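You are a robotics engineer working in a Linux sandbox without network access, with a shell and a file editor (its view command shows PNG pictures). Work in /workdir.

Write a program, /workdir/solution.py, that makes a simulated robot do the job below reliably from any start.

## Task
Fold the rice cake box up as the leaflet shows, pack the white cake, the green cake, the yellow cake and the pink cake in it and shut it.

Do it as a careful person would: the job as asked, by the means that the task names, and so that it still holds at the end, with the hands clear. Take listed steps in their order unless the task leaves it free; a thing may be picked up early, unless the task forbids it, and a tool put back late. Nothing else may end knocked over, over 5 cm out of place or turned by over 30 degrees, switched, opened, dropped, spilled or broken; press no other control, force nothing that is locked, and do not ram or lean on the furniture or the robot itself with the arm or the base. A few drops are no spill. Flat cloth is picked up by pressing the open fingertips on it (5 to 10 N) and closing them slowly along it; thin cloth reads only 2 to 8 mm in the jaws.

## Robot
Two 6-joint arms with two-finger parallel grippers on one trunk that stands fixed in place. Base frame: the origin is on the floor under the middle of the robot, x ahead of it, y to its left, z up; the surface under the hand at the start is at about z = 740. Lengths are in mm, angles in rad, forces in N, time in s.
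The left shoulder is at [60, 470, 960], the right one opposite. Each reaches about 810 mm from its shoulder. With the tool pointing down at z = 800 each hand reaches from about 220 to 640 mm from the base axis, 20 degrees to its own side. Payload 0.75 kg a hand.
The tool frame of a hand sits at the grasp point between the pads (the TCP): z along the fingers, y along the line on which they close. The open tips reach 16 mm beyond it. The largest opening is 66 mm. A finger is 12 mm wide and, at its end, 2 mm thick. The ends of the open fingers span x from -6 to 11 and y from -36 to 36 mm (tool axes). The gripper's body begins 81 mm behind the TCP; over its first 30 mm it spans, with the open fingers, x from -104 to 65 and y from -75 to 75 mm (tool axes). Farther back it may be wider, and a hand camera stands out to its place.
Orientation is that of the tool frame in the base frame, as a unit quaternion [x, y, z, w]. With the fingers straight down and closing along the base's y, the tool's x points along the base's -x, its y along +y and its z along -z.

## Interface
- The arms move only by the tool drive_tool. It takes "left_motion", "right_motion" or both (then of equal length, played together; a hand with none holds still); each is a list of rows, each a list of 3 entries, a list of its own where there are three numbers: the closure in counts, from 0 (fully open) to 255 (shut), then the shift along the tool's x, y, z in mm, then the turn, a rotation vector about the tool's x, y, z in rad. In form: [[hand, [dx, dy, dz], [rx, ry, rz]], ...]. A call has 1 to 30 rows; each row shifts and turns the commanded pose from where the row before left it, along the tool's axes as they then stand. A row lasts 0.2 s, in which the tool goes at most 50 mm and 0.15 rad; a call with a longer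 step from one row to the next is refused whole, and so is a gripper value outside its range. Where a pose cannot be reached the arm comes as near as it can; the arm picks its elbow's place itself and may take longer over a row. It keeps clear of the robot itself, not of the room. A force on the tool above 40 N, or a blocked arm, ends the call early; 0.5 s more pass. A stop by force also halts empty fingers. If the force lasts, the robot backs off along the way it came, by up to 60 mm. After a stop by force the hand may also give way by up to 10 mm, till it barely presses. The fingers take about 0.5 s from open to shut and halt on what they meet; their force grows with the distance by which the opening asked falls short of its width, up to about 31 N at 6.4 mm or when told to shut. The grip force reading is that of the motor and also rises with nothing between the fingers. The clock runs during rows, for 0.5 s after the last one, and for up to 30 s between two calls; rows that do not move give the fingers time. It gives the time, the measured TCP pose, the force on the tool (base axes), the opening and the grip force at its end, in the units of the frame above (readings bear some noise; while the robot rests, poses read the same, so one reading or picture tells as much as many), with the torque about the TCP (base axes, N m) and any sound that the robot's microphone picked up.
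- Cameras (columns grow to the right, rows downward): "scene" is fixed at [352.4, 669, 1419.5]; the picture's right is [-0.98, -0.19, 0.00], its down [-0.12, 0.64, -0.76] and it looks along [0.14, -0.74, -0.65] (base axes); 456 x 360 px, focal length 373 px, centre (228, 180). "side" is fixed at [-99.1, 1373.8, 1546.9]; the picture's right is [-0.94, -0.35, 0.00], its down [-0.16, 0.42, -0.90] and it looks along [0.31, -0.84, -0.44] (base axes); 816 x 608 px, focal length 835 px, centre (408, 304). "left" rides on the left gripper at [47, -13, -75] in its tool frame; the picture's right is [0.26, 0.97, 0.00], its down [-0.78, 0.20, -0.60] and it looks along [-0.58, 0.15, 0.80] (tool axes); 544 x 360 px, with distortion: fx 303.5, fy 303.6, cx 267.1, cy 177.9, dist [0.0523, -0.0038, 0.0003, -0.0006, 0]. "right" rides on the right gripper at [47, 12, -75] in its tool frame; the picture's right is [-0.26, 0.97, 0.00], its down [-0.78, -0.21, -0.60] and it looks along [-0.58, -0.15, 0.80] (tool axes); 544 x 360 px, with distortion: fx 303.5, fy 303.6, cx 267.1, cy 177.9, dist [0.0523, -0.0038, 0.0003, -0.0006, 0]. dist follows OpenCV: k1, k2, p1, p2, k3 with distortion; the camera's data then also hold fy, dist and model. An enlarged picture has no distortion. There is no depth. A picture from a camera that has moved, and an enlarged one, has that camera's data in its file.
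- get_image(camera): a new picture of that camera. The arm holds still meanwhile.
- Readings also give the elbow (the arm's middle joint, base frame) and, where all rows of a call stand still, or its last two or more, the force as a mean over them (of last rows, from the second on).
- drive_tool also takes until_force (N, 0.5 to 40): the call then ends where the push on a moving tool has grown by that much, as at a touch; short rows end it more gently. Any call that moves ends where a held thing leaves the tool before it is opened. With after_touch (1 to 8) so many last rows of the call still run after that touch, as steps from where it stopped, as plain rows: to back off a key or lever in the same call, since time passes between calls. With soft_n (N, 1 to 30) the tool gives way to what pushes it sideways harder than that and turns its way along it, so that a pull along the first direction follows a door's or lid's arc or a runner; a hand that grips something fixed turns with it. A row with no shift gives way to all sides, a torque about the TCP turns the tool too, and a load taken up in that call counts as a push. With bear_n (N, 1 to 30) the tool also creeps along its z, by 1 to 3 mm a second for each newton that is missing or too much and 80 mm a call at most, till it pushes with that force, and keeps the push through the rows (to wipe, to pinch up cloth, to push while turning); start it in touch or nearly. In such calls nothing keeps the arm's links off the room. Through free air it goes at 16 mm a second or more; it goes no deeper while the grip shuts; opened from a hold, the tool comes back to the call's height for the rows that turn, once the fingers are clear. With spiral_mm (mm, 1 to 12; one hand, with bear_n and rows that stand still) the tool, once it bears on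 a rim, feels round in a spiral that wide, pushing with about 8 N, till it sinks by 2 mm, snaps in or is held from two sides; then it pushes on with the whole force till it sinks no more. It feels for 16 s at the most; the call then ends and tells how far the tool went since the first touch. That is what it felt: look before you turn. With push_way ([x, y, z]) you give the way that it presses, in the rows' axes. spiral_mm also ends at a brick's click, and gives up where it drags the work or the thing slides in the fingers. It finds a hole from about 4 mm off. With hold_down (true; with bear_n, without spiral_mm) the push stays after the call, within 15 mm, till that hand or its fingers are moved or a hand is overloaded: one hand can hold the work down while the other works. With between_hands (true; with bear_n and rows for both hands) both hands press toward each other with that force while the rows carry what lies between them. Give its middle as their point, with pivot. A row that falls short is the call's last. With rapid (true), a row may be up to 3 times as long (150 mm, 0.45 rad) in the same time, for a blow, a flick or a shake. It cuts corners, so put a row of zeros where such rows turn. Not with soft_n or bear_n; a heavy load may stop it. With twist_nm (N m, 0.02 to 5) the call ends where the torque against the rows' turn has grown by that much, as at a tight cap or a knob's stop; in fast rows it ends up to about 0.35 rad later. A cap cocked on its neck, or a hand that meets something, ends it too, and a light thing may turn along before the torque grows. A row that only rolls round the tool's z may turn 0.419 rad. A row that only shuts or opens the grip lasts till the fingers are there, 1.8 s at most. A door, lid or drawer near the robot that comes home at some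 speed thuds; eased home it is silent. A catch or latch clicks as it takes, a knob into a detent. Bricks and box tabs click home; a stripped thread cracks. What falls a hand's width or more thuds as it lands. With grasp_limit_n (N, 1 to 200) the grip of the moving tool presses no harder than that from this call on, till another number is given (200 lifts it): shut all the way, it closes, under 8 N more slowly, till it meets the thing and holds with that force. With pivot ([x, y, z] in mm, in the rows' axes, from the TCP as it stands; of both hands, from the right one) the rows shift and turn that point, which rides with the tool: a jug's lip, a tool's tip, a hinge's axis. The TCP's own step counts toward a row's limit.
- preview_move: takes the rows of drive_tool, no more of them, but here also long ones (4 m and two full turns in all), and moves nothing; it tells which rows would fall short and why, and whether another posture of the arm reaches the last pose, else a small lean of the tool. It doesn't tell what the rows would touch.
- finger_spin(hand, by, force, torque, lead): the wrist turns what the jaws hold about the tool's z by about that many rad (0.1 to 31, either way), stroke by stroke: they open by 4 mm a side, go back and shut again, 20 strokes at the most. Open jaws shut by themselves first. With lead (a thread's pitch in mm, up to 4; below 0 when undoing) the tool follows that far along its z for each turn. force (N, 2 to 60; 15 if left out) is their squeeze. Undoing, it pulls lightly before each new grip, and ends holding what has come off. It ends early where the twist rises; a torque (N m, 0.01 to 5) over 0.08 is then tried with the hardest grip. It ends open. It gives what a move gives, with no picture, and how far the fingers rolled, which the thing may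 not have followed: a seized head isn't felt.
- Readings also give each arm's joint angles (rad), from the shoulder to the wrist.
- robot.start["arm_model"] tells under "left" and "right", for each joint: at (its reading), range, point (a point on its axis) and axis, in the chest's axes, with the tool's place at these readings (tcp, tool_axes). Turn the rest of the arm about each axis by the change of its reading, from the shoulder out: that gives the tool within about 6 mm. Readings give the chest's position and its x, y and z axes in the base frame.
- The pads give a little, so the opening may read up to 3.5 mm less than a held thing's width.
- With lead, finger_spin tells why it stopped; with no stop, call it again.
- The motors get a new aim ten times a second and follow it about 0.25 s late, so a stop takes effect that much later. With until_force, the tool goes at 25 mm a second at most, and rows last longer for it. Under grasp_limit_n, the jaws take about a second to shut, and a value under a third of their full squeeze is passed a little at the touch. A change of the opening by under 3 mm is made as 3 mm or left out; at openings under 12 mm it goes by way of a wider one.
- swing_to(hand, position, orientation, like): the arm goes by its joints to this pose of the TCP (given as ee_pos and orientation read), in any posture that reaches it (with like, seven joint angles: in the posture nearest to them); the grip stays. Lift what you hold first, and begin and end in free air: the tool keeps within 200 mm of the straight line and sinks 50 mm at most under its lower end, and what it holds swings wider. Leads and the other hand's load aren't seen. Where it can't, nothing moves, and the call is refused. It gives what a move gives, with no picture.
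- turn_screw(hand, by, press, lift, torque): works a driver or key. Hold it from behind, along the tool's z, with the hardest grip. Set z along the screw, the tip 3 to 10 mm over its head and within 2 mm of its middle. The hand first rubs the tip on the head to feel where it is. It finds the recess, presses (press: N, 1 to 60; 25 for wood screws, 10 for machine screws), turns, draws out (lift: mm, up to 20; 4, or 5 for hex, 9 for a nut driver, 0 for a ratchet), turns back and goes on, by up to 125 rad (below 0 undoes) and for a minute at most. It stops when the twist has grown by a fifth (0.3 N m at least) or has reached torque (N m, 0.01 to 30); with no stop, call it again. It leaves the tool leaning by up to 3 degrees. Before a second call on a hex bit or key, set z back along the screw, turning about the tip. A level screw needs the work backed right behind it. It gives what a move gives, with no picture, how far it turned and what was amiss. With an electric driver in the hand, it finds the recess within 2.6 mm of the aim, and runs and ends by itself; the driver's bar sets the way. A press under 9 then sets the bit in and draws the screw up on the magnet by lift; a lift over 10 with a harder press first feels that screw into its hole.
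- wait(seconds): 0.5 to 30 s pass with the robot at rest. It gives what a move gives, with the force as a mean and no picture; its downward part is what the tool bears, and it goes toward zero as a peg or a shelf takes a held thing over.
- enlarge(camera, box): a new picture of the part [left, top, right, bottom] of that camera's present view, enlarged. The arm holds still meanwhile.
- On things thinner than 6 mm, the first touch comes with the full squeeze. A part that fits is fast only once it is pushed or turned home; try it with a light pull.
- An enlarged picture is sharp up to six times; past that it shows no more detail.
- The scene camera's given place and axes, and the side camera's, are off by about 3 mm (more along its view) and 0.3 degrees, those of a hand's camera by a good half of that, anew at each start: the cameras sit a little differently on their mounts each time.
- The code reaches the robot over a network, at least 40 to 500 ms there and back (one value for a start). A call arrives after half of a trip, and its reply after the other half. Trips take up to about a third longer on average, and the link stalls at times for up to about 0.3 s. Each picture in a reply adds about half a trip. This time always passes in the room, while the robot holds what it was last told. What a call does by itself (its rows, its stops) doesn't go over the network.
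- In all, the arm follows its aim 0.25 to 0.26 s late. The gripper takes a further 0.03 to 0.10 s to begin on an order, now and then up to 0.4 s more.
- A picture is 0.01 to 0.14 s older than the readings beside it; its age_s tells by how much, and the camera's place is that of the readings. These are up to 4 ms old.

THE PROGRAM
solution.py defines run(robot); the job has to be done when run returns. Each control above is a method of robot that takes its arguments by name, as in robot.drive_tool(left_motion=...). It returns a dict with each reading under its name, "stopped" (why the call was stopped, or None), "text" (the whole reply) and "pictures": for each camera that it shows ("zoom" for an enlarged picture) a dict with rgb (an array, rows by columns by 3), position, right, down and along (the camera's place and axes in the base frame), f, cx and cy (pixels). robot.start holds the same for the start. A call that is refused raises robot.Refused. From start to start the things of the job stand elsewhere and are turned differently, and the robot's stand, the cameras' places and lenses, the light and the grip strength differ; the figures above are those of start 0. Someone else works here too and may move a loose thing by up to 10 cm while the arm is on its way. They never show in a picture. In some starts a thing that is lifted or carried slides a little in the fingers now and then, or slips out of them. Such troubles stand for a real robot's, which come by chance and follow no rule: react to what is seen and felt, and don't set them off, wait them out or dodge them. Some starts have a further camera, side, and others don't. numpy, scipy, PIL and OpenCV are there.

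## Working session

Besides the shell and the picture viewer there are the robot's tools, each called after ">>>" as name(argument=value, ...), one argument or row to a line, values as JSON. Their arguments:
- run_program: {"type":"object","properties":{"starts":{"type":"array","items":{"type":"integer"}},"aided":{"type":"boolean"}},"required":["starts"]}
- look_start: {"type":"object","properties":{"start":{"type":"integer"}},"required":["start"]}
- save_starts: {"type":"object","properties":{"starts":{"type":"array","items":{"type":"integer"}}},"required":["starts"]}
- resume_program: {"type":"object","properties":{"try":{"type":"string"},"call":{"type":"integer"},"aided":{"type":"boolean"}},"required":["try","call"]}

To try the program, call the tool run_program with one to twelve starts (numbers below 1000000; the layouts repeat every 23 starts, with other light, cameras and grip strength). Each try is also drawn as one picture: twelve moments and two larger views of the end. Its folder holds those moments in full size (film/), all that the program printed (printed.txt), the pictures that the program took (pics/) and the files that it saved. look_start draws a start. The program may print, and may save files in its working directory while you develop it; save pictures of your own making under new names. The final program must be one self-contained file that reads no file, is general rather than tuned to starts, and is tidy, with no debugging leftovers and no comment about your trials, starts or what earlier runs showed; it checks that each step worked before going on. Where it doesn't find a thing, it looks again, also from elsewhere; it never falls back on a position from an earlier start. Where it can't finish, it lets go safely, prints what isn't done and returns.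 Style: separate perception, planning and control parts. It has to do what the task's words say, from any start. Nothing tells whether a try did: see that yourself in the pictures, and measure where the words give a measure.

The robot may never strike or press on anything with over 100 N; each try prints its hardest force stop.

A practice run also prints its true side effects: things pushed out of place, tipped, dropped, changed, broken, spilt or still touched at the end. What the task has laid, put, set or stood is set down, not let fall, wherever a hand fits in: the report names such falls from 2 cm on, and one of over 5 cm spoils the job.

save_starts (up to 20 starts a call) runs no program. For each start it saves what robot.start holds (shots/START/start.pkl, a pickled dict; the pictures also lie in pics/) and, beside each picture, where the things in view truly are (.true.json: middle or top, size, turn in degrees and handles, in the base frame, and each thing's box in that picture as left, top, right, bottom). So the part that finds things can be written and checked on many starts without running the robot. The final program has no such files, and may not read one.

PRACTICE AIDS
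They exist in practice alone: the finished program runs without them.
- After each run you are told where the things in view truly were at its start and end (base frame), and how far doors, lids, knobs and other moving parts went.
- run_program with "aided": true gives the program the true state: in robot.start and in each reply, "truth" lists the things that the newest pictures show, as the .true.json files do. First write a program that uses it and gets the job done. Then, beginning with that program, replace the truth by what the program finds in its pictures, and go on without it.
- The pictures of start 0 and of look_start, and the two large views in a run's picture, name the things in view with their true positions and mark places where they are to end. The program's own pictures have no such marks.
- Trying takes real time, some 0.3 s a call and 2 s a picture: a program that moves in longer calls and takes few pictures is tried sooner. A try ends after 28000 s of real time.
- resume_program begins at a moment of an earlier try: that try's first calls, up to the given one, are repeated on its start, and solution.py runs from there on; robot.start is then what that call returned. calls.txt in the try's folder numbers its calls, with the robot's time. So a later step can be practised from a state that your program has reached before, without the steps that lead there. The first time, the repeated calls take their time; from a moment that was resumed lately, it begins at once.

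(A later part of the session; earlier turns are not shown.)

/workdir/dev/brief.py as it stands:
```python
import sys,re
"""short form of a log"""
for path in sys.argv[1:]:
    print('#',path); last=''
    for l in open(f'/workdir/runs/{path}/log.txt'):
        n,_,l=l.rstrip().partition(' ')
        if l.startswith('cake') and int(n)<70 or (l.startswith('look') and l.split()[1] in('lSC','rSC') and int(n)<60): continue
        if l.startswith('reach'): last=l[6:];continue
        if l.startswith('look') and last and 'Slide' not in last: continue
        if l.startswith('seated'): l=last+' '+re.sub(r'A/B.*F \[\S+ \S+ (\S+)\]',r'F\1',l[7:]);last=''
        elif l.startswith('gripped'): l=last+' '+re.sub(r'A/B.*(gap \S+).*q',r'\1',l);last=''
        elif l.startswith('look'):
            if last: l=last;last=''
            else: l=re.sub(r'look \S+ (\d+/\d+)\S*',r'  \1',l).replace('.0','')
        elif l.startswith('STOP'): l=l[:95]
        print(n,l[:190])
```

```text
truly, at the end (base frame, mm): rice cake box middle [322.0, 147.0, 741.0], turned -11.0 degrees; white cake middle [457.0, -85.0, 767.0], turned -157.0 degrees; rice cake box inside top [322.0, 148.0, 743.0], turned -11.0 degrees; green cake middle [369.0, -125.0, 767.0], turned -149.0 degrees; yellow cake middle [497.0, -172.0, 767.0], turned -161.0 degrees; pink cake middle [409.0, -212.0, 767.0], turned -153.0 degrees; rice cake box lid flap middle [373.0, 420.0, 813.0], turned to 66.1 degrees (shut 90.0, open 0.0); rice cake box left lid wing middle [280.0, 358.0, 788.0], turned to 94.6 degrees (shut 90.0, open 0.0); rice cake box lid middle [359.0, 346.0, 770.0], turned to 12.7 degrees (shut 90.0, open 0.0); rice cake box right lid wing middle [439.0, 329.0, 789.0], turned to 90.3 degrees (shut 90.0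, open 0.0); rice cake box left back ear middle [278.0, 241.0, 767.0], turned to 75.4 degrees (shut 90.0, open 0.0); rice cake box back wall middle [341.0, 251.0, 744.0], turned to 5.2 degrees (shut 90.0, open 0.0); rice cake box right back ear middle [399.0, 220.0, 768.0], turned to 73.1 degrees (shut 90.0, open 0.0); cake board middle [433.0, -149.0, 746.0], turned -155.0 degrees; rice cake box left side middle [236.0, 163.0, 766.0], turned to 87.8 degrees (shut 90.0, open 0.0); rice cake box inner wall middle [299.0, 26.0, 782.0], turned to 57.3 degrees (shut 90.0, open 0.0)
truly, parts that move: rice cake box right side turns from 90 (shut) to 0 (open) degrees: 0 at the start, -0.1 to 145.1 on the way, 84.7 at the end; rice cake box right front ear turns from 90 (shut) to 0 (open) degrees: -0 at the start, -24 to 153.3 on the way, 78.5 at the end; rice cake box front wall turns from 90 (shut) to 0 (open) degrees: -0 at the start, -0.2 to 90.6 on the way, 14.9 at the end; rice cake box right back ear turns from 90 (shut) to 0 (open) degrees: 0 at the start, -25.1 to 144.7 on the way, 73.1 at the end; rice cake box wall top turns from 90 (shut) to 0 (open) degrees: -0 at the start, -0 to 97.8 on the way, 42 at the end; rice cake box back wall turns from 90 (shut) to 0 (open) degrees: -0 at the start, -7.2 to 19.9 on the way, 5.2 at the end; rice cake box inner wall turns from 90 (shut) to 0 (open) degrees: 0 at the start, -0.1 to 111.1 on the way, 57.3 at the end; rice cake box left side turns from 90 (shut) to 0 (open) degrees: 0 at the start, -0.2 to 153.6 on the way, 87.8 at the end
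GIVEN UP at 17 the box does not stay in its place

start 52: the program ran to its end; ended at 1395 s after 745 calls; force stops 3, the hardest at 40 N; side effects: none; picture: runs/083_start52/film.png
truly, at the start (base frame, mm): rice cake box middle [338.0, 238.0, 741.0], turned -94.0 degrees; white cake middle [473.0, -109.0, 767.0], turned 137.0 degrees; rice cake box inside top [340.0, 238.0, 743.0], turned -94.0 degrees; green cake middle [400.0, -46.0, 767.0], turned 145.0 degrees; yellow cake middle [410.0, -182.0, 767.0], turned 133.0 degrees; pink cake middle [338.0, -119.0, 767.0], turned 141.0 degrees; cake board middle [405.0, -114.0, 746.0], turned 139.0 degrees; rice cake box right side middle [330.0, 127.0, 741.0], turned to 0.0 degrees (shut 90.0, open 0.0); rice cake box right back ear middle [435.0, 120.0, 741.0], turned to 0.0 degrees (shut 90.0, open 0.0); rice cake box right front ear middle [223.0, 135.0, 741.0], turned to -0.0 degrees (shut 90.0, open 0.0); rice cake box back wall middle [444.0, 230.0, 741.0], turned to -0.0 degrees (shut 90.0, open 0.0); rice cake box front wall middle [232.0, 245.0, 741.0], turned to -0.0 degrees (shut 90.0, open 0.0); rice cake box wall top middle [204.0, 247.0, 741.0], turned to -0.0 degrees (shut 90.0, open 0.0); rice cake box inner wall middle [177.0, 249.0, 741.0], turned to 0.0 degrees (shut 90.0, open 0.0); rice cake box right lid wing middle [541.0, 122.0, 741.0], turned to 0.0 degrees (shut 90.0, open 0.0); rice cake box left side middle [346.0, 349.0, 741.0], turned to 0.0 degrees (shut 90.0, open 0.0)
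truly, at the end (base frame, mm): rice cake box middle [335.0, 206.0, 741.0], turned -20.0 degrees; white cake middle [474.0, -116.0, 767.0], turned 137.0 degrees; rice cake box inside top [335.0, 208.0, 743.0], turned -20.0 degrees; green cake middle [402.0, -52.0, 767.0], turned 145.0 degrees; yellow cake middle [411.0, -188.0, 767.0], turned 133.0 degrees; pink cake middle [339.0, -124.0, 767.0], turned 141.0 degrees; rice cake box inner wall middle [292.0, 90.0, 782.0], turned to 55.2 degrees (shut 90.0, open 0.0); rice cake box left front ear middle [246.0, 147.0, 771.0], turned to 74.4 degrees (shut 90.0, open 0.0); rice cake box right front ear middle [363.0, 109.0, 769.0], turned to 82.5 degrees (shut 90.0, open 0.0); rice cake box wall top middle [290.0, 83.0, 757.0], turned to 41.7 degrees (shut 90.0, open 0.0); rice cake box front wall middle [299.0, 107.0, 748.0], turned to 14.4 degrees (shut 90.0, open 0.0); rice cake box left side middle [249.0, 237.0, 766.0], turned to 79.9 degrees (shut 90.0, open 0.0); rice cake box right side middle [418.0, 176.0, 766.0], turned to 84.5 degrees (shut 90.0, open 0.0); rice cake box left back ear middle [303.0, 307.0, 770.0], turned to 77.9 degrees (shut 90.0, open 0.0); rice cake box right back ear middle [423.0, 265.0, 768.0], turned to 74.4 degrees (shut 90.0, open 0.0); rice cake box back wall middle [371.0, 306.0, 745.0], turned to 7.1 degrees (shut 90.0, open 0.0)
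truly, parts that move: rice cake box right side turns from 90 (shut) to 0 (open) degrees: 0 at the start, 0 to 145.6 on the way, 84.5 at the end; rice cake box right back ear turns from 90 (shut) to 0 (open) degrees: 0 at the start, -21.1 to 145.6 on the way, 74.4 at the end; rice cake box right front ear turns from 90 (shut) to 0 (open) degrees: -0 at the start, -20.1 to 159.4 on the way, 82.5 at the end; rice cake box back wall turns from 90 (shut) to 0 (open) degrees: -0 at the start, -9.3 to 22.6 on the way, 7.1 at the end; rice cake box front wall turns from 90 (shut) to 0 (open) degrees: -0 at the start, -0.4 to 90.6 on the way, 14.4 at the end; rice cake box wall top turns from 90 (shut) to 0 (open) degrees: -0 at the start, -0 to 97.7 on the way, 41.7 at the end; rice cake box inner wall turns from 90 (shut) to 0 (open) degrees: 0 at the start, -0.1 to 119.4 on the way, 55.2 at the end; rice cake box right lid wing turns from 90 (shut) to 0 (open) degrees: 0 at the start, 0 to 169.9 on the way, 95 at the end
GIVEN UP at 17 the back wall does not take a crease

start 53: the program ran to its end; ended at 1392 s after 756 calls; force stops 6, the hardest at 40 N; side effects: none; picture: runs/083_start53/film.png
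truly, at the start (base frame, mm): rice cake box middle [327.0, 148.0, 741.0], turned -70.0 degrees; white cake middle [374.0, -194.0, 767.0], turned -29.0 degrees; rice cake box inside top [329.0, 149.0, 743.0], turned -70.0 degrees; green cake middle [459.0, -237.0, 767.0], turned -21.0 degrees; yellow cake middle [416.0, -108.0, 767.0], turned -33.0 degrees; pink cake middle [502.0, -151.0, 767.0], turned -25.0 degrees; rice cake box right side middle [365.0, 44.0, 741.0], turned to 0.0 degrees (shut 90.0, open 0.0); rice cake box back wall middle [427.0, 185.0, 741.0], turned to -0.0 degrees (shut 90.0, open 0.0); rice cake box right back ear middle [464.0, 80.0, 741.0], turned to 0.0 degrees (shut 90.0, open 0.0); rice cake box front wall middle [227.0, 112.0, 741.0], turned to -0.0 degrees (shut 90.0, open 0.0); rice cake box right front ear middle [264.0, 7.0, 741.0], turned to -0.0 degrees (shut 90.0, open 0.0); rice cake box wall top middle [201.0, 102.0, 741.0], turned to -0.0 degrees (shut 90.0, open 0.0); rice cake box left side middle [289.0, 253.0, 741.0], turned to 0.0 degrees (shut 90.0, open 0.0); rice cake box inner wall middle [175.0, 93.0, 741.0], turned to -0.0 degrees (shut 90.0, open 0.0); cake board middle [438.0, -173.0, 746.0], turned -27.0 degrees; rice cake box left back ear middle [388.0, 289.0, 741.0], turned to 0.0 degrees (shut 90.0, open 0.0)
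truly, at the end (base frame, mm): rice cake box middle [313.0, 125.0, 741.0], turned -9.0 degrees; white cake middle [284.0, 162.0, 758.0], turned 81.0 degrees; rice cake box inside top [313.0, 127.0, 743.0], turned -9.0 degrees; green cake middle [274.0, 97.0, 758.0], turned -10.0 degrees; yellow cake middle [403.0, -119.0, 767.0], turned -28.0 degrees; pink cake middle [492.0, -155.0, 767.0], turned -20.0 degrees; rice cake box wall top middle [301.0, 47.0, 791.0], turned to 78.5 degrees (shut 90.0, open 0.0); rice cake box right front ear middle [358.0, 39.0, 767.0], turned to 89.6 degrees (shut 90.0, open 0.0); rice cake box front wall middle [300.0, 44.0, 766.0], turned to 89.5 degrees (shut 90.0, open 0.0); rice cake box inner wall middle [301.0, 51.0, 768.0], turned to 100.4 degrees (shut 90.0, open 0.0); cake board middle [429.0, -182.0, 746.0], turned -22.0 degrees; rice cake box left front ear middle [244.0, 57.0, 767.0], turned to 89.6 degrees (shut 90.0, open 0.0); rice cake box right side middle [399.0, 111.0, 766.0], turned to 88.8 degrees (shut 90.0, open 0.0); rice cake box left side middle [227.0, 139.0, 766.0], turned to 88.7 degrees (shut 90.0, open 0.0); rice cake box right back ear middle [385.0, 195.0, 767.0], turned to 84.8 degrees (shut 90.0, open 0.0); rice cake box left back ear middle [267.0, 215.0, 767.0], turned to 82.8 degrees (shut 90.0, open 0.0)
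truly, parts that move: rice cake box right side turns from 90 (shut) to 0 (open) degrees: 0 at the start, 0 to 148.4 on the way, 88.8 at the end; rice cake box back wall turns from 90 (shut) to 0 (open) degrees: -0 at the start, -6.8 to 90.5 on the way, 30.6 at the end; rice cake box right back ear turns from 90 (shut) to 0 (open) degrees: 0 at the start, -28 to 160.8 on the way, 84.8 at the end; rice cake box front wall turns from 90 (shut) to 0 (open) degrees: -0 at the start, -0 to 90.6 on the way, 89.5 at the end; rice cake box right front ear turns from 90 (shut) to 0 (open) degrees: -0 at the start, -27.8 to 152.3 on the way, 89.6 at the end; rice cake box wall top turns from 90 (shut) to 0 (open) degrees: -0 at the start, -0.1 to 97.8 on the way, 78.5 at the end; rice cake box left side turns from 90 (shut) to 0 (open) degrees: 0 at the start, -0.2 to 150.3 on the way, 88.7 at the end; rice cake box inner wall turns from 90 (shut) to 0 (open) degrees: -0 at the start, -0 to 109.4 on the way, 100.4 at the end
GIVEN UP at 20 the yellow cake does not get into the box

start 54: the program ran to its end; ended at 1417 s after 794 calls; force stops 3, the hardest at 49 N; side effects: cake box lid is still touched; picture: runs/083_start54/film.png
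truly, at the start (base frame, mm): rice cake box middle [327.0, 133.0, 741.0], turned -112.0 degrees; white cake middle [409.0, -184.0, 767.0], turned 163.0 degrees; rice cake box inside top [328.0, 132.0, 743.0], turned -112.0 degrees; green cake middle [316.0, -160.0, 767.0], turned 171.0 degrees; yellow cake middle [385.0, -277.0, 767.0], turned 159.0 degrees; pink cake middle [292.0, -253.0, 767.0], turned 167.0 degrees; rice cake box right side middle [285.0, 30.0, 741.0], turned to 0.0 degrees (shut 90.0, open 0.0); rice cake box back wall middle [425.0, 93.0, 741.0], turned to -0.0 degrees (shut 90.0, open 0.0); rice cake box right back ear middle [383.0, -10.0, 741.0], turned to 0.0 degrees (shut 90.0, open 0.0); rice cake box front wall middle [228.0, 173.0, 741.0], turned to -0.0 degrees (shut 90.0, open 0.0); rice cake box right front ear middle [185.0, 71.0, 741.0], turned to -0.0 degrees (shut 90.0, open 0.0); rice cake box left side middle [369.0, 236.0, 741.0], turned to 0.0 degrees (shut 90.0, open 0.0); cake board middle [351.0, -219.0, 746.0], turned 165.0 degrees; rice cake box wall top middle [202.0, 183.0, 741.0], turned to -0.0 degrees (shut 90.0, open 0.0); rice cake box left back ear middle [466.0, 196.0, 741.0], turned to 0.0 degrees (shut 90.0, open 0.0); rice cake box lid middle [519.0, 55.0, 741.0], turned to 0.0 degrees (shut 90.0, open 0.0)
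truly, at the end (base frame, mm): rice cake box middle [361.0, 92.0, 741.0], turned -25.0 degrees; white cake middle [345.0, 135.0, 758.0], turned -26.0 degrees; rice cake box inside top [361.0, 94.0, 743.0], turned -25.0 degrees; green cake middle [320.0, 81.0, 758.0], turned 155.0 degrees; yellow cake middle [409.0, 108.0, 758.0], turned -115.0 degrees; pink cake middle [383.0, 53.0, 758.0], turned 65.0 degrees; rice cake box lid flap middle [426.0, 231.0, 919.0], turned to 67.3 degrees (shut 90.0, open 0.0); rice cake box lid middle [423.0, 226.0, 833.0], turned to 52.8 degrees (shut 90.0, open 0.0); rice cake box wall top middle [327.0, 21.0, 791.0], turned to 85.4 degrees (shut 90.0, open 0.0); rice cake box left lid wing middle [342.0, 245.0, 841.0], turned to 92.4 degrees (shut 90.0, open 0.0); rice cake box front wall middle [326.0, 18.0, 766.0], turned to 89.4 degrees (shut 90.0, open 0.0); rice cake box inner wall middle [329.0, 25.0, 767.0], turned to 93.8 degrees (shut 90.0, open 0.0); rice cake box right front ear middle [380.0, -3.0, 767.0], turned to 89.6 degrees (shut 90.0, open 0.0); rice cake box left front ear middle [275.0, 46.0, 767.0], turned to 89.7 degrees (shut 90.0, open 0.0); rice cake box right lid wing middle [490.0, 176.0, 841.0], turned to 90.2 degrees (shut 90.0, open 0.0); rice cake box left back ear middle [342.0, 193.0, 767.0], turned to 80.0 degrees (shut 90.0, open 0.0)
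truly, parts that move: rice cake box right side turns from 90 (shut) to 0 (open) degrees: 0 at the start, -0.2 to 146.6 on the way, 89 at the end; rice cake box back wall turns from 90 (shut) to 0 (open) degrees: -0 at the start, -10.9 to 90.5 on the way, 4.9 at the end; rice cake box right back ear turns from 90 (shut) to 0 (open) degrees: 0 at the start, -24.5 to 157.6 on the way, 88 at the end; rice cake box front wall turns from 90 (shut) to 0 (open) degrees: -0 at the start, -0.1 to 90.5 on the way, 89.4 at the end; rice cake box right front ear turns from 90 (shut) to 0 (open) degrees: -0 at the start, -22.7 to 151.9 on the way, 89.6 at the end; rice cake box left side turns from 90 (shut) to 0 (open) degrees: 0 at the start, -0.2 to 145.4 on the way, 88.9 at the end; rice cake box wall top turns from 90 (shut) to 0 (open) degrees: -0 at the start, -0 to 98.2 on the way, 85.4 at the end; rice cake box left back ear turns from 90 (shut) to 0 (open) degrees: 0 at the start, -21.3 to 153 on the way, 80 at the end
END

start 55: the program ran to its end; ended at 981 s after 549 calls; force stops 0; side effects: none; picture: runs/083_start55/film.png
truly, at the start (base frame, mm): rice cake box middle [269.0, 150.0, 741.0], turned -108.0 degrees; white cake middle [475.0, -230.0, 767.0], turned 82.0 degrees; rice cake box inside top [271.0, 149.0, 743.0], turned -108.0 degrees; green cake middle [485.0, -134.0, 767.0], turned 90.0 degrees; yellow cake middle [379.0, -220.0, 767.0], turned 78.0 degrees; pink cake middle [389.0, -124.0, 767.0], turned 86.0 degrees; rice cake box back wall middle [371.0, 118.0, 741.0], turned to -0.0 degrees (shut 90.0, open 0.0); rice cake box right back ear middle [336.0, 12.0, 741.0], turned to 0.0 degrees (shut 90.0, open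 0.0); rice cake box right side middle [236.0, 44.0, 741.0], turned to 0.0 degrees (shut 90.0, open 0.0); rice cake box lid middle [467.0, 87.0, 741.0], turned to 0.0 degrees (shut 90.0, open 0.0); rice cake box right lid wing middle [439.0, -10.0, 741.0], turned to 0.0 degrees (shut 90.0, open 0.0); rice cake box left back ear middle [403.0, 224.0, 741.0], turned to 0.0 degrees (shut 90.0, open 0.0); cake board middle [432.0, -177.0, 746.0], turned 84.0 degrees; rice cake box left side middle [303.0, 256.0, 741.0], turned to 0.0 degrees (shut 90.0, open 0.0); rice cake box left lid wing middle [500.0, 182.0, 741.0], turned to 0.0 degrees (shut 90.0, open 0.0); rice cake box front wall middle [168.0, 182.0, 741.0], turned to -0.0 degrees (shut 90.0, open 0.0)
truly, at the end (base frame, mm): rice cake box middle [324.0, 248.0, 741.0], turned -67.0 degrees; white cake middle [475.0, -230.0, 767.0], turned 82.0 degrees; rice cake box inside top [325.0, 248.0, 743.0], turned -67.0 degrees; green cake middle [485.0, -134.0, 767.0], turned 90.0 degrees; yellow cake middle [379.0, -220.0, 767.0], turned 78.0 degrees; pink cake middle [389.0, -124.0, 767.0], turned 86.0 degrees; rice cake box wall top middle [251.0, 218.0, 791.0], turned to 79.2 degrees (shut 90.0, open 0.0); rice cake box inner wall middle [255.0, 219.0, 768.0], turned to 99.9 degrees (shut 90.0, open 0.0); rice cake box front wall middle [248.0, 216.0, 766.0], turned to 89.5 degrees (shut 90.0, open 0.0); rice cake box left front ear middle [229.0, 271.0, 767.0], turned to 89.6 degrees (shut 90.0, open 0.0); rice cake box right front ear middle [273.0, 164.0, 767.0], turned to 89.6 degrees (shut 90.0, open 0.0); rice cake box left side middle [290.0, 328.0, 766.0], turned to 88.7 degrees (shut 90.0, open 0.0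); rice cake box right side middle [357.0, 167.0, 766.0], turned to 88.7 degrees (shut 90.0, open 0.0); rice cake box left back ear middle [378.0, 336.0, 767.0], turned to 77.2 degrees (shut 90.0, open 0.0); rice cake box right back ear middle [422.0, 224.0, 767.0], turned to 83.0 degrees (shut 90.0, open 0.0); rice cake box back wall middle [421.0, 288.0, 747.0], turned to 11.7 degrees (shut 90.0, open 0.0)
truly, parts that move: rice cake box back wall turns from 90 (shut) to 0 (open) degrees: -0 at the start, -7.9 to 26.2 on the way, 11.7 at the end; rice cake box right back ear turns from 90 (shut) to 0 (open) degrees: 0 at the start, -24.9 to 154.8 on the way, 83 at the end; rice cake box right side turns from 90 (shut) to 0 (open) degrees: 0 at the start, 0 to 144.9 on the way, 88.7 at the end; rice cake box lid turns from 90 (shut) to 0 (open) degrees: 0 at the start, -0.4 to 5.6 on the way, 3.6 at the end; rice cake box right lid wing turns from 90 (shut) to 0 (open) degrees: 0 at the start, 0 to 1.3 on the way, 1.2 at the end; rice cake box left back ear turns from 90 (shut) to 0 (open) degrees: 0 at the start, -28.9 to 150.9 on the way, 77.2 at the end; rice cake box left side turns from 90 (shut) to 0 (open) degrees: 0 at the start, -0.1 to 148.5 on the way, 88.7 at the end; rice cake box left lid wing turns from 90 (shut) to 0 (open) degrees: 0 at the start, 0 to 170.1 on the way, 90.4 at the end
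GIVEN UP at 15 the box is out of reach

start 56: the program ran to its end; ended at 75 s after 25 calls; force stops 0; side effects: none; picture: runs/083_start56/film.png
truly, at the start (base frame, mm): rice cake box middle [405.0, 295.0, 741.0], turned -65.0 degrees; white cake middle [529.0, -86.0, 767.0], turned 143.0 degrees; rice cake box inside top [406.0, 296.0, 743.0], turned -65.0 degrees; green cake middle [451.0, -30.0, 767.0], turned 151.0 degrees; yellow cake middle [474.0, -164.0, 767.0], turned 139.0 degrees; pink cake middle [396.0, -109.0, 767.0], turned 147.0 degrees; cake board middle [462.0, -97.0, 746.0], turned 145.0 degrees; rice cake box right front ear middle [354.0, 149.0, 741.0], turned to -0.0 degrees (shut 90.0, open 0.0); rice cake box front wall middle [308.0, 250.0, 741.0], turned to -0.0 degrees (shut 90.0, open 0.0); rice cake box wall top middle [283.0, 238.0, 741.0], turned to -0.0 degrees (shut 90.0, open 0.0); rice cake box right side middle [452.0, 194.0, 741.0], turned to 0.0 degrees (shut 90.0, open 0.0); rice cake box inner wall middle [258.0, 227.0, 741.0], turned to 0.0 degrees (shut 90.0, open 0.0); rice cake box left front ear middle [260.0, 350.0, 741.0], turned to -0.0 degrees (shut 90.0, open 0.0); rice cake box left side middle [358.0, 396.0, 741.0], turned to 0.0 degrees (shut 90.0, open 0.0); rice cake box right back ear middle [547.0, 239.0, 741.0], turned to 0.0 degrees (shut 90.0, open 0.0); rice cake box back wall middle [501.0, 340.0, 741.0], turned to -0.0 degrees (shut 90.0, open 0.0)
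truly, at the end (base frame, mm): rice cake box middle [405.0, 295.0, 741.0], turned -65.0 degrees; white cake middle [529.0, -86.0, 767.0], turned 143.0 degrees; rice cake box inside top [406.0, 296.0, 743.0], turned -65.0 degrees; green cake middle [451.0, -30.0, 767.0], turned 151.0 degrees; yellow cake middle [474.0, -164.0, 767.0], turned 139.0 degrees; pink cake middle [396.0, -109.0, 767.0], turned 147.0 degrees; rice cake box left front ear middle [260.0, 350.0, 741.0], turned to -0.0 degrees (shut 90.0, open 0.0); rice cake box left side middle [358.0, 396.0, 741.0], turned to 0.0 degrees (shut 90.0, open 0.0); rice cake box front wall middle [308.0, 250.0, 741.0], turned to -0.0 degrees (shut 90.0, open 0.0); rice cake box wall top middle [283.0, 238.0, 741.0], turned to -0.0 degrees (shut 90.0, open 0.0); rice cake box inner wall middle [258.0, 227.0, 741.0], turned to 0.0 degrees (shut 90.0, open 0.0); rice cake box left back ear middle [453.0, 440.0, 741.0], turned to 0.0 degrees (shut 90.0, open 0.0); cake board middle [462.0, -97.0, 746.0], turned 145.0 degrees; rice cake box back wall middle [501.0, 340.0, 741.0], turned to -0.0 degrees (shut 90.0, open 0.0); rice cake box right front ear middle [354.0, 149.0, 741.0], turned to -0.0 degrees (shut 90.0, open 0.0); rice cake box left lid wing middle [553.0, 476.0, 741.0], turned to 0.0 degrees (shut 90.0, open 0.0)
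truly, parts that move: rice cake box right front ear turns from 90 (shut) to 0 (open) degrees: -0 at the start, -0 to -0 on the way, -0 at the end; rice cake box front wall turns from 90 (shut) to 0 (open) degrees: -0 at the start, -0 to -0 on the way, -0 at the end; rice cake box wall top turns from 90 (shut) to 0 (open) degrees: -0 at the start, -0 to -0 on the way, -0 at the end; rice cake box right side turns from 90 (shut) to 0 (open) degrees: 0 at the start, 0 to 0 on the way, 0 at the end; rice cake box inner wall turns from 90 (shut) to 0 (open) degrees: 0 at the start, 0 to 0 on the way, 0 at the end; rice cake box left front ear turns from 90 (shut) to 0 (open) degrees: -0 at the start, -0 to -0 on the way, -0 at the end; rice cake box left side turns from 90 (shut) to 0 (open) degrees: 0 at the start, 0 to 0 on the way, 0 at the end; rice cake box right back ear turns from 90 (shut) to 0 (open) degrees: 0 at the start, 0 to 0 on the way, 0 at the end
GIVEN UP at 0 out of reach

start 57: the program ran to its end; ended at 1162 s after 722 calls; force stops 2, the hardest at 43 N; side effects: none; picture: runs/083_start57/film.png
truly, at the start (base frame, mm): rice cake box middle [291.0, 197.0, 741.0], turned -69.0 degrees; white cake middle [419.0, -182.0, 767.0], turned 32.0 degrees; rice cake box inside top [292.0, 197.0, 743.0], turned -69.0 degrees; green cake middle [499.0, -128.0, 767.0], turned 40.0 degrees; yellow cake middle [365.0, -102.0, 767.0], turned 28.0 degrees; pink cake middle [445.0, -48.0, 767.0], turned 36.0 degrees; cake board middle [432.0, -115.0, 746.0], turned 34.0 degrees; rice cake box right side middle [330.0, 93.0, 741.0], turned to 0.0 degrees (shut 90.0, open 0.0); rice cake box back wall middle [390.0, 234.0, 741.0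], turned to -0.0 degrees (shut 90.0, open 0.0); rice cake box right back ear middle [429.0, 130.0, 741.0], turned to 0.0 degrees (shut 90.0, open 0.0); rice cake box front wall middle [191.0, 159.0, 741.0], turned to -0.0 degrees (shut 90.0, open 0.0); rice cake box right front ear middle [229.0, 55.0, 741.0], turned to -0.0 degrees (shut 90.0, open 0.0); rice cake box left side middle [251.0, 301.0, 741.0], turned to 0.0 degrees (shut 90.0, open 0.0); rice cake box wall top middle [165.0, 149.0, 741.0], turned to -0.0 degrees (shut 90.0, open 0.0); rice cake box left back ear middle [350.0, 338.0, 741.0], turned to 0.0 degrees (shut 90.0, open 0.0); rice cake box inner wall middle [139.0, 140.0, 741.0], turned to -0.0 degrees (shut 90.0, open 0.0)
truly, at the end (base frame, mm): rice cake box middle [320.0, 157.0, 741.0], turned -12.0 degrees; white cake middle [419.0, -182.0, 767.0], turned 32.0 degrees; rice cake box inside top [320.0, 158.0, 743.0], turned -12.0 degrees; green cake middle [499.0, -128.0, 767.0], turned 40.0 degrees; yellow cake middle [365.0, -102.0, 767.0], turned 28.0 degrees; pink cake middle [445.0, -48.0, 767.0], turned 36.0 degrees; rice cake box lid flap middle [372.0, 402.0, 862.0], turned to 71.0 degrees (shut 90.0, open 0.0); rice cake box left lid wing middle [278.0, 354.0, 818.0], turned to 87.9 degrees (shut 90.0, open 0.0); rice cake box lid middle [360.0, 344.0, 801.0], turned to 12.7 degrees (shut 90.0, open 0.0); rice cake box right lid wing middle [439.0, 319.0, 818.0], turned to 90.1 degrees (shut 90.0, open 0.0); rice cake box left back ear middle [278.0, 251.0, 767.0], turned to 79.0 degrees (shut 90.0, open 0.0); rice cake box back wall middle [342.0, 259.0, 750.0], turned to 20.6 degrees (shut 90.0, open 0.0); rice cake box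 right back ear middle [397.0, 226.0, 768.0], turned to 77.3 degrees (shut 90.0, open 0.0); rice cake box left side middle [234.0, 175.0, 766.0], turned to 86.9 degrees (shut 90.0, open 0.0); rice cake box right side middle [406.0, 138.0, 766.0], turned to 86.4 degrees (shut 90.0, open 0.0); rice cake box inner wall middle [301.0, 71.0, 793.0], turned to 60.5 degrees (shut 90.0, open 0.0)
truly, parts that move: rice cake box right side turns from 90 (shut) to 0 (open) degrees: 0 at the start, 0 to 147.8 on the way, 86.4 at the end; rice cake box back wall turns from 90 (shut) to 0 (open) degrees: -0 at the start, -8 to 27.8 on the way, 20.6 at the end; rice cake box right back ear turns from 90 (shut) to 0 (open) degrees: 0 at the start, -27.5 to 150.4 on the way, 77.3 at the end; rice cake box front wall turns from 90 (shut) to 0 (open) degrees: -0 at the start, -0.3 to 90.5 on the way, 90.5 at the end; rice cake box right front ear turns from 90 (shut) to 0 (open) degrees: -0 at the start, -26.3 to 151.1 on the way, 90 at the end; rice cake box left side turns from 90 (shut) to 0 (open) degrees: 0 at the start, -0.3 to 149.8 on the way, 86.9 at the end; rice cake box wall top turns from 90 (shut) to 0 (open) degrees: -0 at the start, -0 to 97.6 on the way, 51.9 at the end; rice cake box left back ear turns from 90 (shut) to 0 (open) degrees: 0 at the start, -33.3 to 153.4 on the way, 79 at the end
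GIVEN UP at 18 the white cake does not get into the box
```

```bash
cd /workdir; for s in 47 48 50 46; do echo "## $s"; python3 dev/brief.py 083_start$s | awk '/===== 12/{p=1} /===== 14/{p=0} /===== 17/{p=1} /===== 18/{p=0} p' | cut -c1-170; done
```

```text
## 47
367 ===== 12 locking the inner wall t=620 cpu=45
367 route [429 158 16.3] -> [345 74 52] 7 0s
370 Slide m=22 l+1+1
373  gripped l gap 1.8 [29, 27, 109, 11, 41, 44] 32.7
379   221/295 [351 76 52] err[1 3 -1] T=36(43) I=8(4)
385 FrontTuck m=11 l+1+1 r+1+1 gripped l gap 1.8 [55, 25, 113, 1, 38, 115] 33.0
390   264/356 [351 73 53] err[2 1 0] tilt1 T=36(43) I=9(4) sL=90(90)
397   >> heard: click, click
407   601/728 [354 77 53] err[1 2 0] F=89(90) T=81(80) I=99(99) feL=89(90) sR=90 feR=90(90)
407 ===== 13 lifting the lid off the table t=685 cpu=49
413 TipBack m=16 l-1+1 gripped l gap 8.4 [60, 44, 77, 4, 61, 27] 33.3
419   185/221 [353 78 53] err[3 2 0] T=81(77) I=99(102) B=3(-1) L=3 sR=86(89)
425 TipBack m=15 l-1+1 gripped l gap 8.3 [60, 43, 78, 4, 61, 27] 33.1
431   184/226 [354 82 53] err[1 2 -1] T=82(74) I=99(104) B=4(0) feR=93(90)
596 ===== 17 creasing the back wall t=953 cpu=65
602 TipBack m=22 l-1+1 gripped l gap 8.3 [60, 57, 51, 4, 74, 53] 33.1
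603 STOP stopped in row 27 (left hand): the force on the tool passed its limit at 42 N (the reading
608 LOST lr 70/310,63/309,50/295 [353 43 79] err[-13.0 -68 3.0] T=78(75) I=99(104) L=8(19)
610   294/596 [367 113 76] err[1 2 -0] T=79(75) I=99(104) B=12(1) L=4(19) Fl=69
616 TipBack m=22 l-1+1 gripped l gap 8.3 [55, 44, 76, 4, 61, 45] 33.2
617 STOP stopped in row 27 (left hand): the force on the tool passed its limit at 40 N (the reading
622 LOST lr 104/306,82/310,84/290,104/306,96/306,90/290 [368 113 76] err[-19.0 -68 3.0] T=80(74) I=99(105) B=12(2) L=5(19)
624   360/671 [389 183 73] err[2 2 0] T=80(74) I=99(105) B=10(2) L=5(19)
630 TipBack m=22 l-1+1 gripped l gap 8.3 [48, 37, 91, 4, 54, 35] 33.1
631 STOP stopped in row 27 (left hand): the force on the tool passed its limit at 40 N (the reading
636 LOST lr 94/301,82/306,64/274,94/303,82/306,63/277 [389 183 73] err[-16.0 -65 3.0] T=81(72) B=10(3) L=5(20) Fl=69(65)
638   425/640 [407 250 70] err[2 2 -0] T=81(72) B=15(3) L=5(20) Fl=70(65) beL=79(78)
638 route [407 250 70] -> [323 110 70] 11 1s
641 Slide m=22 l-1+1
644  gripped l gap 8.2 [42, 31, 102, 3, 49, 25] 33.2
650   148/213 [335 109 70] err[2 3 0] T=82(72) I=99(107) B=14(3) feL=99(90) feR=93(90)
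656 TipBack m=22 l-1+1 gripped l gap 8.2 [59, 41, 82, 4, 58, 43] 32.8
657 STOP stopped in row 27 (left hand): the force on the tool passed its limit at 40 N (the reading
662 LOST lr 54/276,78/292,58/266,58/275,79/291,60/266 [335 109 70] err[-22.0 -64 3.0] T=82(72) B=14(4) L=4(20) Fl=70(65)
664   378/680 [359 175 67] err[2 2 -0] T=82(72) B=12(4) L=9(20) Fl=67(65) wR=93(90)
664 GIVEN UP the back wall does not take a crease
## 48
367 ===== 12 locking the inner wall t=588 cpu=50
367 route [403 207 32] -> [361 165 32] 4 0s
370 Slide m=22 l+1+1
373  gripped l gap 1.9 [31, 20, 124, 2, 34, 60] 33.3
379   330/374 [361 172 32] err[1 -2 0] I=6(2)
385 FrontTuck m=13 l+1+1 r+1+1 gripped l gap 1.9 [40, 18, 126, 1, 32, 71] 33.2
390   294/322 [365 169 32] err[2 -3 0] tilt1 I=5(1) sL=90(89) feL=82(86)
394 STOP stopped in row 5 (right hand): the held thing left the tool; the commanded pose is now the
400   >> heard: click, click
409   607/702 [367 171 33] err[2 -2 -0] F=89(90) T=81(80) I=99(99) feL=90(90) sR=90 feR=90
409 ===== 13 lifting the lid off the table t=654 cpu=53
409 route [367 171 33] -> [395 227 69] 7 0s
413 Slide m=22 l-1+1
416  gripped l gap 8.4 [56, 29, 106, -4, 46, 0] 33.1
422   224/252 [397 223 68] err[2 -2 -1]
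428 TipBack m=10 l-1+1 gripped l gap 8.4 [47, 32, 99, -2, 50, 26] 33.2
434   210/253 [396 221 68] err[2 -2 0] T=83(79) B=2(0) L=5 feR=93(90)
440 TipBack m=10 l-1+1 gripped l gap 8.4 [47, 32, 99, -2, 50, 26] 33.0
446   210/268 [399 223 68] err[1 -2 -1] T=83(77) B=6(1) feR=93(90)
610 ===== 17 creasing the back wall t=937 cpu=71
610 route [364 236 53] -> [308 138 83] 8 1s
613 Slide m=22 l-1+1
616  gripped l gap 8.4 [50, 26, 112, -4, 44, 16] 32.8
622   160/236 [311 134 82] err[0 -3 -1] T=82(78) feL=94(90) beL=80(76) sR=89(89) feR=94(90) beR=78(74)
628 TipBack m=22 l-1+1 gripped l gap 8.4 [61, 38, 88, -2, 55, 54] 33.3
634   138/243 [310 133 82] err[1 -2 -1] T=82(74) I=100(105) B=11 L=2 feL=94(90) beL=81(76) feR=94(90)
640 TipBack m=22 l-1+1 gripped l gap 8.4 [61, 38, 89, -1, 55, 54] 32.8
646   102/236 [315 132 83] err[2 -2 -0] F=88(53) T=82(51) I=100(64) B=10(6) sL=99(86) feL=95(84) beL=80(76) sR=89(86) feR=94(84)
646 route [315 132 83] -> [301 146 83] 2 1s
649 Slide m=22 l-1+1
652  gripped l gap 1.9 [61, 39, 86, -3, 57, 55] 33.2
658   117/192 [306 157 84] err[-2 -37 0] F=88(15) T=82(42) I=100(57) sL=101(85) feL=95(79) beL=80(76) sR=86(84) feR=94(79)
661 LOST lr 112/270 [306 157 84] err[-2.0 -37 0.0] F=88(15) T=82(42) I=100(57) sL=101(85) feL=95(79) beL=80(76) feR=94(79)
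663 NOT AS PLANNED
666 LOST lr 100/265 [309 191 84] err[1.0 -3.0 -0.0] F=88(15) T=82(42) I=100(57) B=10(6) sL=99(85) feL=95(79) feR=94(79)
671 TipBack m=22 l-1+1 gripped l gap 0.0 [57, 31, 103, -2, 48, 52] 22.5
677 LOST lr 93/262,99/262,74/256 [309 191 84] err[1.0 -2.0 -0.0] F=88(14) T=82(42) I=99(57) B=9(5) sL=99(85) feL=95(79) feR=93(79)
679   283/597 [308 190 84] err[0 -3 -0] F=88(14) T=83(42) I=99(57) B=10(5) sL=99(85) feL=95(79) feR=92(79)
682 LOST lr 93/274 [308 190 84] err[0.0 -3.0 -0.0] F=88(14) T=83(42) I=99(57) B=10(5) sL=99(85) feL=95(79) feR=92(79)
687 TipBack m=22 l-1+1 gripped l gap 0.0 [58, 31, 102, -2, 48, 52] 25.1
693 LOST lr 90/274,103/266,75/262 [308 190 84] err[0.0 -3.0 -0.0] F=89(14) T=83(42) I=99(57) B=9(5) sL=99(85) feL=95(79) feR=92(79)
695   292/611 [308 189 84] err[0 -4 -0] F=89(14) T=82(42) I=99(57) B=11(5) sL=99(85) feL=95(79) feR=91(79)
695 GIVEN UP the back wall does not take a crease
## 50
361 ===== 12 locking the inner wall t=641 cpu=48
361 route [382 181 42] -> [354 139 36] 4 0s
364 Slide m=22 l+1+1
367  gripped l gap 1.9 [39, 19, 125, 2, 34, 83] 32.9
373   324/375 [359 139 36] err[-0 -1 0] T=40(45) I=8(2) feL=77(82)
379 FrontTuck m=17 l+1+1 r+1+1 gripped l gap 1.9 [44, 21, 122, 2, 36, 82] 33.0
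384   213/284 [360 137 36] err[1 0 -0] tilt1 T=40(45) I=8(2) sL=91(89) feL=76(86)
388 STOP stopped in row 5 (right hand): the held thing left the tool; the commanded pose is now the
394   >> heard: click, click
404   650/762 [362 140 36] err[1 -1 -1] F=88 T=80(81) I=99(98) feL=90(90) sR=90 feR=90(90)
404 ===== 13 lifting the lid off the table t=714 cpu=52
404 route [362 140 36] -> [418 98 84] 9 1s
408 Slide m=22 l-1+1
411  gripped l gap 8.4 [58, 33, 99, -2, 51, 9] 33.3
417   214/258 [417 101 84] err[-0 -1 -0]
423 TipBack m=22 l-1+1 gripped l gap 8.4 [52, 55, 56, 1, 72, 47] 32.9
429   213/266 [417 102 83] err[-0 -1 0] T=81(78) B=9 L=3
593 ===== 17 creasing the back wall t=988 cpu=72
593 route [327 217 57] -> [313 119 81] 8 1s
596 Slide m=22 l-1+1
599  gripped l gap 8.4 [55, 25, 112, -1, 45, 27] 32.8
605   162/234 [310 119 81] err[-0 -0 -1] T=83(78) feL=80(90) sR=90(89) feR=94(90) beR=80(77)
611 TipBack m=22 l-1+1 gripped l gap 8.4 [61, 40, 85, 1, 57, 55] 32.6
617   150/259 [310 121 81] err[1 0 0] T=84(72) I=99(107) B=38(31) L=2 feL=80(90) beL=79(82) feR=93(90) beR=79(82)
## 46
377 ===== 12 locking the inner wall t=625 cpu=51
377 route [404 124 51] -> [348 82 51] 5 0s
381 Slide m=22 l-1+1
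384  gripped l gap 2.0 [47, 24, 115, -5, 34, -82] 25.2
390   227/284 [353 86 52] err[1 -2 -0] T=41(47) I=6(2)
397 FrontTuck m=13 l+1+1 r+1+1 gripped l gap 2.0 [57, 24, 116, -9, 33, 111] 25.2
402   226/262 [352 86 51] err[-0 -1 -1] F=44(45) T=45(47) I=6(2) sL=91(90) feL=78(87) sR=85(85)
411   >> heard: click, click
421   656/752 [354 88 53] err[0 -1 -0] F=88(90) T=81(80) I=99(99) feL=90 sR=89 feR=90(90)
421 ===== 13 lifting the lid off the table t=708 cpu=54
427 TipBack m=11 l-1+1 gripped l gap 8.5 [62, 43, 79, -3, 60, 22] 24.6
433   220/270 [361 91 54] err[1 -0 -0] B=12(14) L=3
600 ===== 17 creasing the back wall t=972 cpu=70
606 TipBack m=16 l-1+1 gripped l gap 8.5 [62, 64, 37, -3, 82, 54] 25.0
612   238/306 [361 34 84] err[-0 -1 -1] T=88(80) B=30(29) feL=94(90) beL=77(82) feR=95(90)
```

```bash
cd /workdir; for s in 47 48 46; do echo "## $s"; python3 dev/brief.py 083_start$s | awk '/===== 7/{p=1} /===== 11/{p=0} p' | grep -v "=====" | cut -c1-150; done
```

```text
## 47
258 route [356 245 11.7] -> [398 245 17.7] 4 1s
261 Slide m=22 l+1+1
264  gripped l gap 1.8 [19, 15, 132, 18, 30, 23] 32.7
270   324/362 [398 244 17.1] err[3 2 0]
277 EarRoll m=22 l+1+1 gripped l gap 1.8 [36, 7, 145, 15, 24, -138] 33.2
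283   336/367 [407 263 28.8] err[3 1 -0] feL=77(76)
289 EarRoll m=22 l+1+1 gripped l gap 1.8 [36, 13, 132, 10, 30, -40] 33.1
295   337/368 [415 272 34] err[3 2 -0] feL=85(85)
301 EarRoll m=22 l+1+1 gripped l gap 1.8 [47, 39, 85, 3, 63, 89] 33.1
307   288/323 [426 272 28.5] err[2 1 -0] feR=80(79)
313 EarRoll m=22 l-1+1 gripped l gap 1.8 [3, 30, 103, 13, 45, 33] 33.3
319   330/358 [416 279 22.1] err[2 2 0] beL=79(79)
325 EarRoll m=22 l-1+1 gripped l gap 1.8 [24, 58, 47, 0, 81, -131] 32.5
331   296/344 [405 250 39] err[3 2 -1] beR=78(74)
## 48
258 route [346 217 8.5] -> [402 245 32] 5 0s
261 Slide m=22 l+1+1
264  gripped l gap 1.9 [28, 17, 129, 7, 32, 30] 33.2
270   349/376 [411 245 32] err[3 -1 0] feL=-10(-7)
277 EarRoll m=22 l+1+1 gripped l gap 1.9 [47, 11, 138, 1, 27, -110] 32.8
283   332/370 [416 257 38] err[2 -1 -1] feL=81(80)
289 EarRoll m=22 l+1+1 gripped l gap 1.9 [49, 44, 76, -2, 69, 94] 33.3
295   278/300 [425 257 32] err[2 -2 0] feR=79(79)
295 route [425 257 32] -> [411 257 38] 2 1s
298 Slide m=22 l+1+1
301  gripped l gap 1.9 [21, 19, 124, 3, 34, 50] 32.9
307   354/376 [421 256 38] err[1 -1 0] sL=84(83)
313 EarRoll m=22 l-1+1 gripped l gap 1.9 [7, 26, 111, 5, 40, 46] 33.3
319   330/354 [403 261 28.1] err[1 -1 0] beL=77(77)
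325 EarRoll m=22 l-1+1 gripped l gap 1.9 [27, 57, 51, -6, 80, -126] 33.3
331   298/362 [394 234 44] err[1 -1 -0] beR=78(75)
## 46
238 route [371 263 14.8] -> [399 249 20.8] 3 0s
241 Slide m=22 l+1+1
244  gripped l gap 2.0 [18, 16, 132, 12, 30, 17] 24.9
250   316/346 [402 250 20.1] err[1 -2 0]
257 EarRoll m=22 l+1+1 gripped l gap 2.0 [38, 8, 146, 13, 21, -144] 25.0
263   321/348 [409 267 28.5] err[2 -2 -1] feL=78(78)
269 EarRoll m=22 l+1+1 gripped l gap 2.0 [52, 37, 90, -5, 60, 83] 24.7
275 LOST lr 39/318,40/319,44/324,42/316,42/318,42/326 [409 267 28.4] err[-27.0 10.0 13.0] feR=-4(75)
277   688/818 [437 257 14.6] err[1 -0 -0] sL=79(80) feR=74(75)
277 route [437 257 14.6] -> [395 229 33] 4 2s
281 Slide m=22 l+1+1
284  gripped l gap 2.0 [15, 23, 117, 12, 38, 16] 24.4
290   325/385 [392 232 32] err[1 -1 0]
296 EarRoll m=22 l+1+1 gripped l gap 2.0 [50, 34, 95, -4, 58, 6] 25.6
302   258/330 [393 225 31] err[0 -1 -0] feR=84(85)
308 EarRoll m=22 l-1+1 gripped l gap 2.0 [12, 25, 112, 8, 39, 34] 25.4
314   300/376 [386 229 25.3] err[-0 -1 -1] sL=82(81) beL=79(80)
320 EarRoll m=22 l-1+1 gripped l gap 2.0 [31, 56, 53, -6, 78, -127] 25.1
326   261/344 [375 199 42] err[1 -0 -0] beR=75(74)
332 EarRoll m=22 l-1+1 gripped l gap 2.0 [32, 42, 78, -5, 67, -33] 25.2
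338   256/347 [372 186 47] err[0 -1 -1] beR=84(84)
```

```bash
cd /workdir; python3 dev/brief.py 083_start49 | awk '/===== 3/{p=1} p' | tail -12; python3 dev/brief.py 083_start55 | tail -12; tail -7 runs/083_start56/log.txt | cut -c1-250; python3 dev/brief.py 083_start53 | awk '/===== 18/{p=1} p' | cut -c1-160 | head -60
```

```text
117 Straddle m=22 l+1+1 28 d=17 lift=0 F20.6 q [35, 29, 113, 6, 37, 19]
125 fold 145 -3:59/8/19 6:57/6/22 15:53/7/22 24:44/1/22 33=33/0/30 38=23/0/28 38=15/7/24 38=9/0/21
129   236/278 [334 136 -12.6] err[3 2 -1] sL=66(66) beL=10(10)
135 Straddle m=22 l+1+1 66 d=41 lift=0 F15.5 q [41, 30, 110, 1, 41, 30]
144 fold 156 0:56/2/14 9=46/0/20 18=41/5/26 27:37/4/20 34:29/2/20 34=24/11/27 34:20/6/18 34:20/8/23 34:20/8/20
148   246/262 [331 130 -11.8] err[3 2 0] sL=85(84) feL=-8(-8) beL=-3(-4)
148 ===== 4 prying up the right back ear t=326 cpu=17
148 route [331 130 -11.8] -> [317 102 84] 17 0s
152 Slide m=13 l-1+1
155  gripped l gap 1.8 [37, 25, 114, 11, 41, -160] 29.5
161   307/356 [342 103 66] err[3 3 -0]
161 GIVEN UP the box is out of reach
503  gripped l gap 8.5 [63, 43, 78, -3, 61, 18] 33.1
509   218/322 [331 209 29.5] err[0 -2 -0] T=82(78) feL=93(90) beR=86(83)
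512 Slide m=5 l-1+1
515  gripped l gap 8.5 [57, 21, 120, -4, 39, -7] 32.8
521   237/335 [328 218 26.2] err[-0 -2 -1] T=83(79) feL=93(90) wL=87 sR=85(89) feR=93(90)
524 Slide m=4 l-1+1
527  gripped l gap 8.4 [56, 19, 123, -3, 38, -12] 33.1
533   234/332 [328 234 24.7] err[-0 -2 -0] T=84(79) feL=94(90) wL=84 sR=85(89) feR=93(90)
537 Slide m=1 l+1+1
540  gripped l gap 8.5 [55, 17, 127, -5, 35, 167] 32.9
546   204/300 [324 246 22.2] err[-0 -2 -1] T=83(79) sR=83(89) beR=86(83)
546 GIVEN UP the box is out of reach
5 look lSC 364/420 [404 296 25.0] err[-1.0 1.0 0.0]
9 look lSC 412/430 [403 296 25.0] err[-2.0 1.0 0.0]
12 look lSC 428/454 [403 296 25.0] err[-2.0 1.0 0.0]
17 look lSC 331/356 [403 296 25.0] err[-2.0 1.0 0.0]
21 look lSC 362/408 [403 296 25.0] err[-2.0 1.0 0.0]
22   >> left hand out of reach, approached as far as the arm can: row 19 (row 19: the arm would meet the robot's body; short by 10.0 mm and 0.122 rad)
22 GIVEN UP out of reach
636 ===== 18 packing the white cake t=1060 cpu=77
639   354/508 [309 127 81] err[-5 2 0] T=90(78) beR=87(85)
642 cake white 1 140 362 -209 y66 f12 s0.92 err -4 -1 0 y0 t0
645 cake white 1 40 368 -211 y66 f12 s0.83 err 0 -3 0 y0 t0
648  gripped r gap 48.0 [57, 30, 117, -56, 41, 123] 3.1
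653   208/312 [309 127 81] err[-5 2 0] F=92(90) T=91(78) I=98(100) B=29(31) feL=83(90)
660   252/353 [308 126 81] err[-5 1 0] F=93(90) T=91(78) L=5 feL=84(90)
662 cake white 2 40 279 161 y-6 f3 s0.75 err -5 -1 0 y3 t0
662 ===== 19 packing the green cake t=1110 cpu=79
664   256/350 [308 126 81] err[-5 1 0] F=94(90) T=91(78) feL=84(90)
666 cake green 1 140 452 -244 y75 f12 s0.96 err -4 0 0 y1 t0
669 cake green 1 40 452 -241 y-15 f12 s0.88 err -2 3 0 y1 t0
672  gripped r gap 49.9 [23, 31, 107, 29, 31, -78] 3.9
676   238/307 [308 126 81] err[-5 1 -0] F=95(90) T=91(78) Fl=67(69) feL=84(90)
683   294/385 [308 126 81] err[-5 1 0] F=93(90) T=92(78) feL=84(90) feR=91(90)
685 cake green 2 40 270 98 y-9 f3 s0.82 err -4 1 0 y1 t0
685 ===== 20 packing the yellow cake t=1145 cpu=81
687   293/364 [308 126 81] err[-5 1 -0] F=93(90) T=92(78) feL=84(90)
689 cake yellow 1 140 400 -119 y63 f12 s0.94 err -4 0 0 y1 t0
693 cake yellow 1 40 none true [403.0, -119.0, 767.0] -28.0 t0
696   442/553 [309 126 81] err[-4 1 -0] T=96(78) beL=80(83) beR=84(85)
699 cake yellow 1 140 400 -119 y-27 f12 s0.95 err -4 0 0 y1 t0
703 cake yellow 1 40 none true [403.0, -119.0, 767.0] -28.0 t0
706   440/552 [308 126 81] err[-5 1 -0] T=96(78) L=6(3) beL=79(83)
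709 cake yellow 1 140 400 -119 y-27 f12 s0.94 err -4 0 0 y1 t0
713 cake yellow 1 40 none true [403.0, -119.0, 767.0] -28.0 t0
716   435/551 [308 126 81] err[-5 1 -0] T=97(78) L=6(3) feL=81 beL=78(83)
719 cake yellow 1 140 400 -119 y-27 f12 s0.94 err -4 0 0 y1 t0
723 cake yellow 1 40 none true [403.0, -119.0, 767.0] -28.0 t0
726   428/548 [308 126 81] err[-5 1 -0] F=91 T=97(78) L=6(3) beL=78(83)
729 cake yellow 1 140 400 -119 y-27 f12 s0.94 err -4 0 0 y1 t0
733 cake yellow 1 40 none true [403.0, -119.0, 767.0] -28.0 t0
736   437/551 [308 126 81] err[-5 1 -0] T=97(78) L=6(3) beL=77(83)
739 cake yellow 1 140 400 -119 y-27 f12 s0.94 err -4 0 0 y1 t0
743 cake yellow 1 40 none true [403.0, -119.0, 767.0] -28.0 t0
746   439/554 [308 126 81] err[-5 1 -0] T=98(78) I=95 L=6(3) beL=77(83)
749 cake yellow 1 140 400 -119 y-27 f12 s0.94 err -4 0 0 y1 t0
753 cake yellow 1 40 none true [403.0, -119.0, 767.0] -28.0 t0
753 GIVEN UP the yellow cake does not get into the box
```

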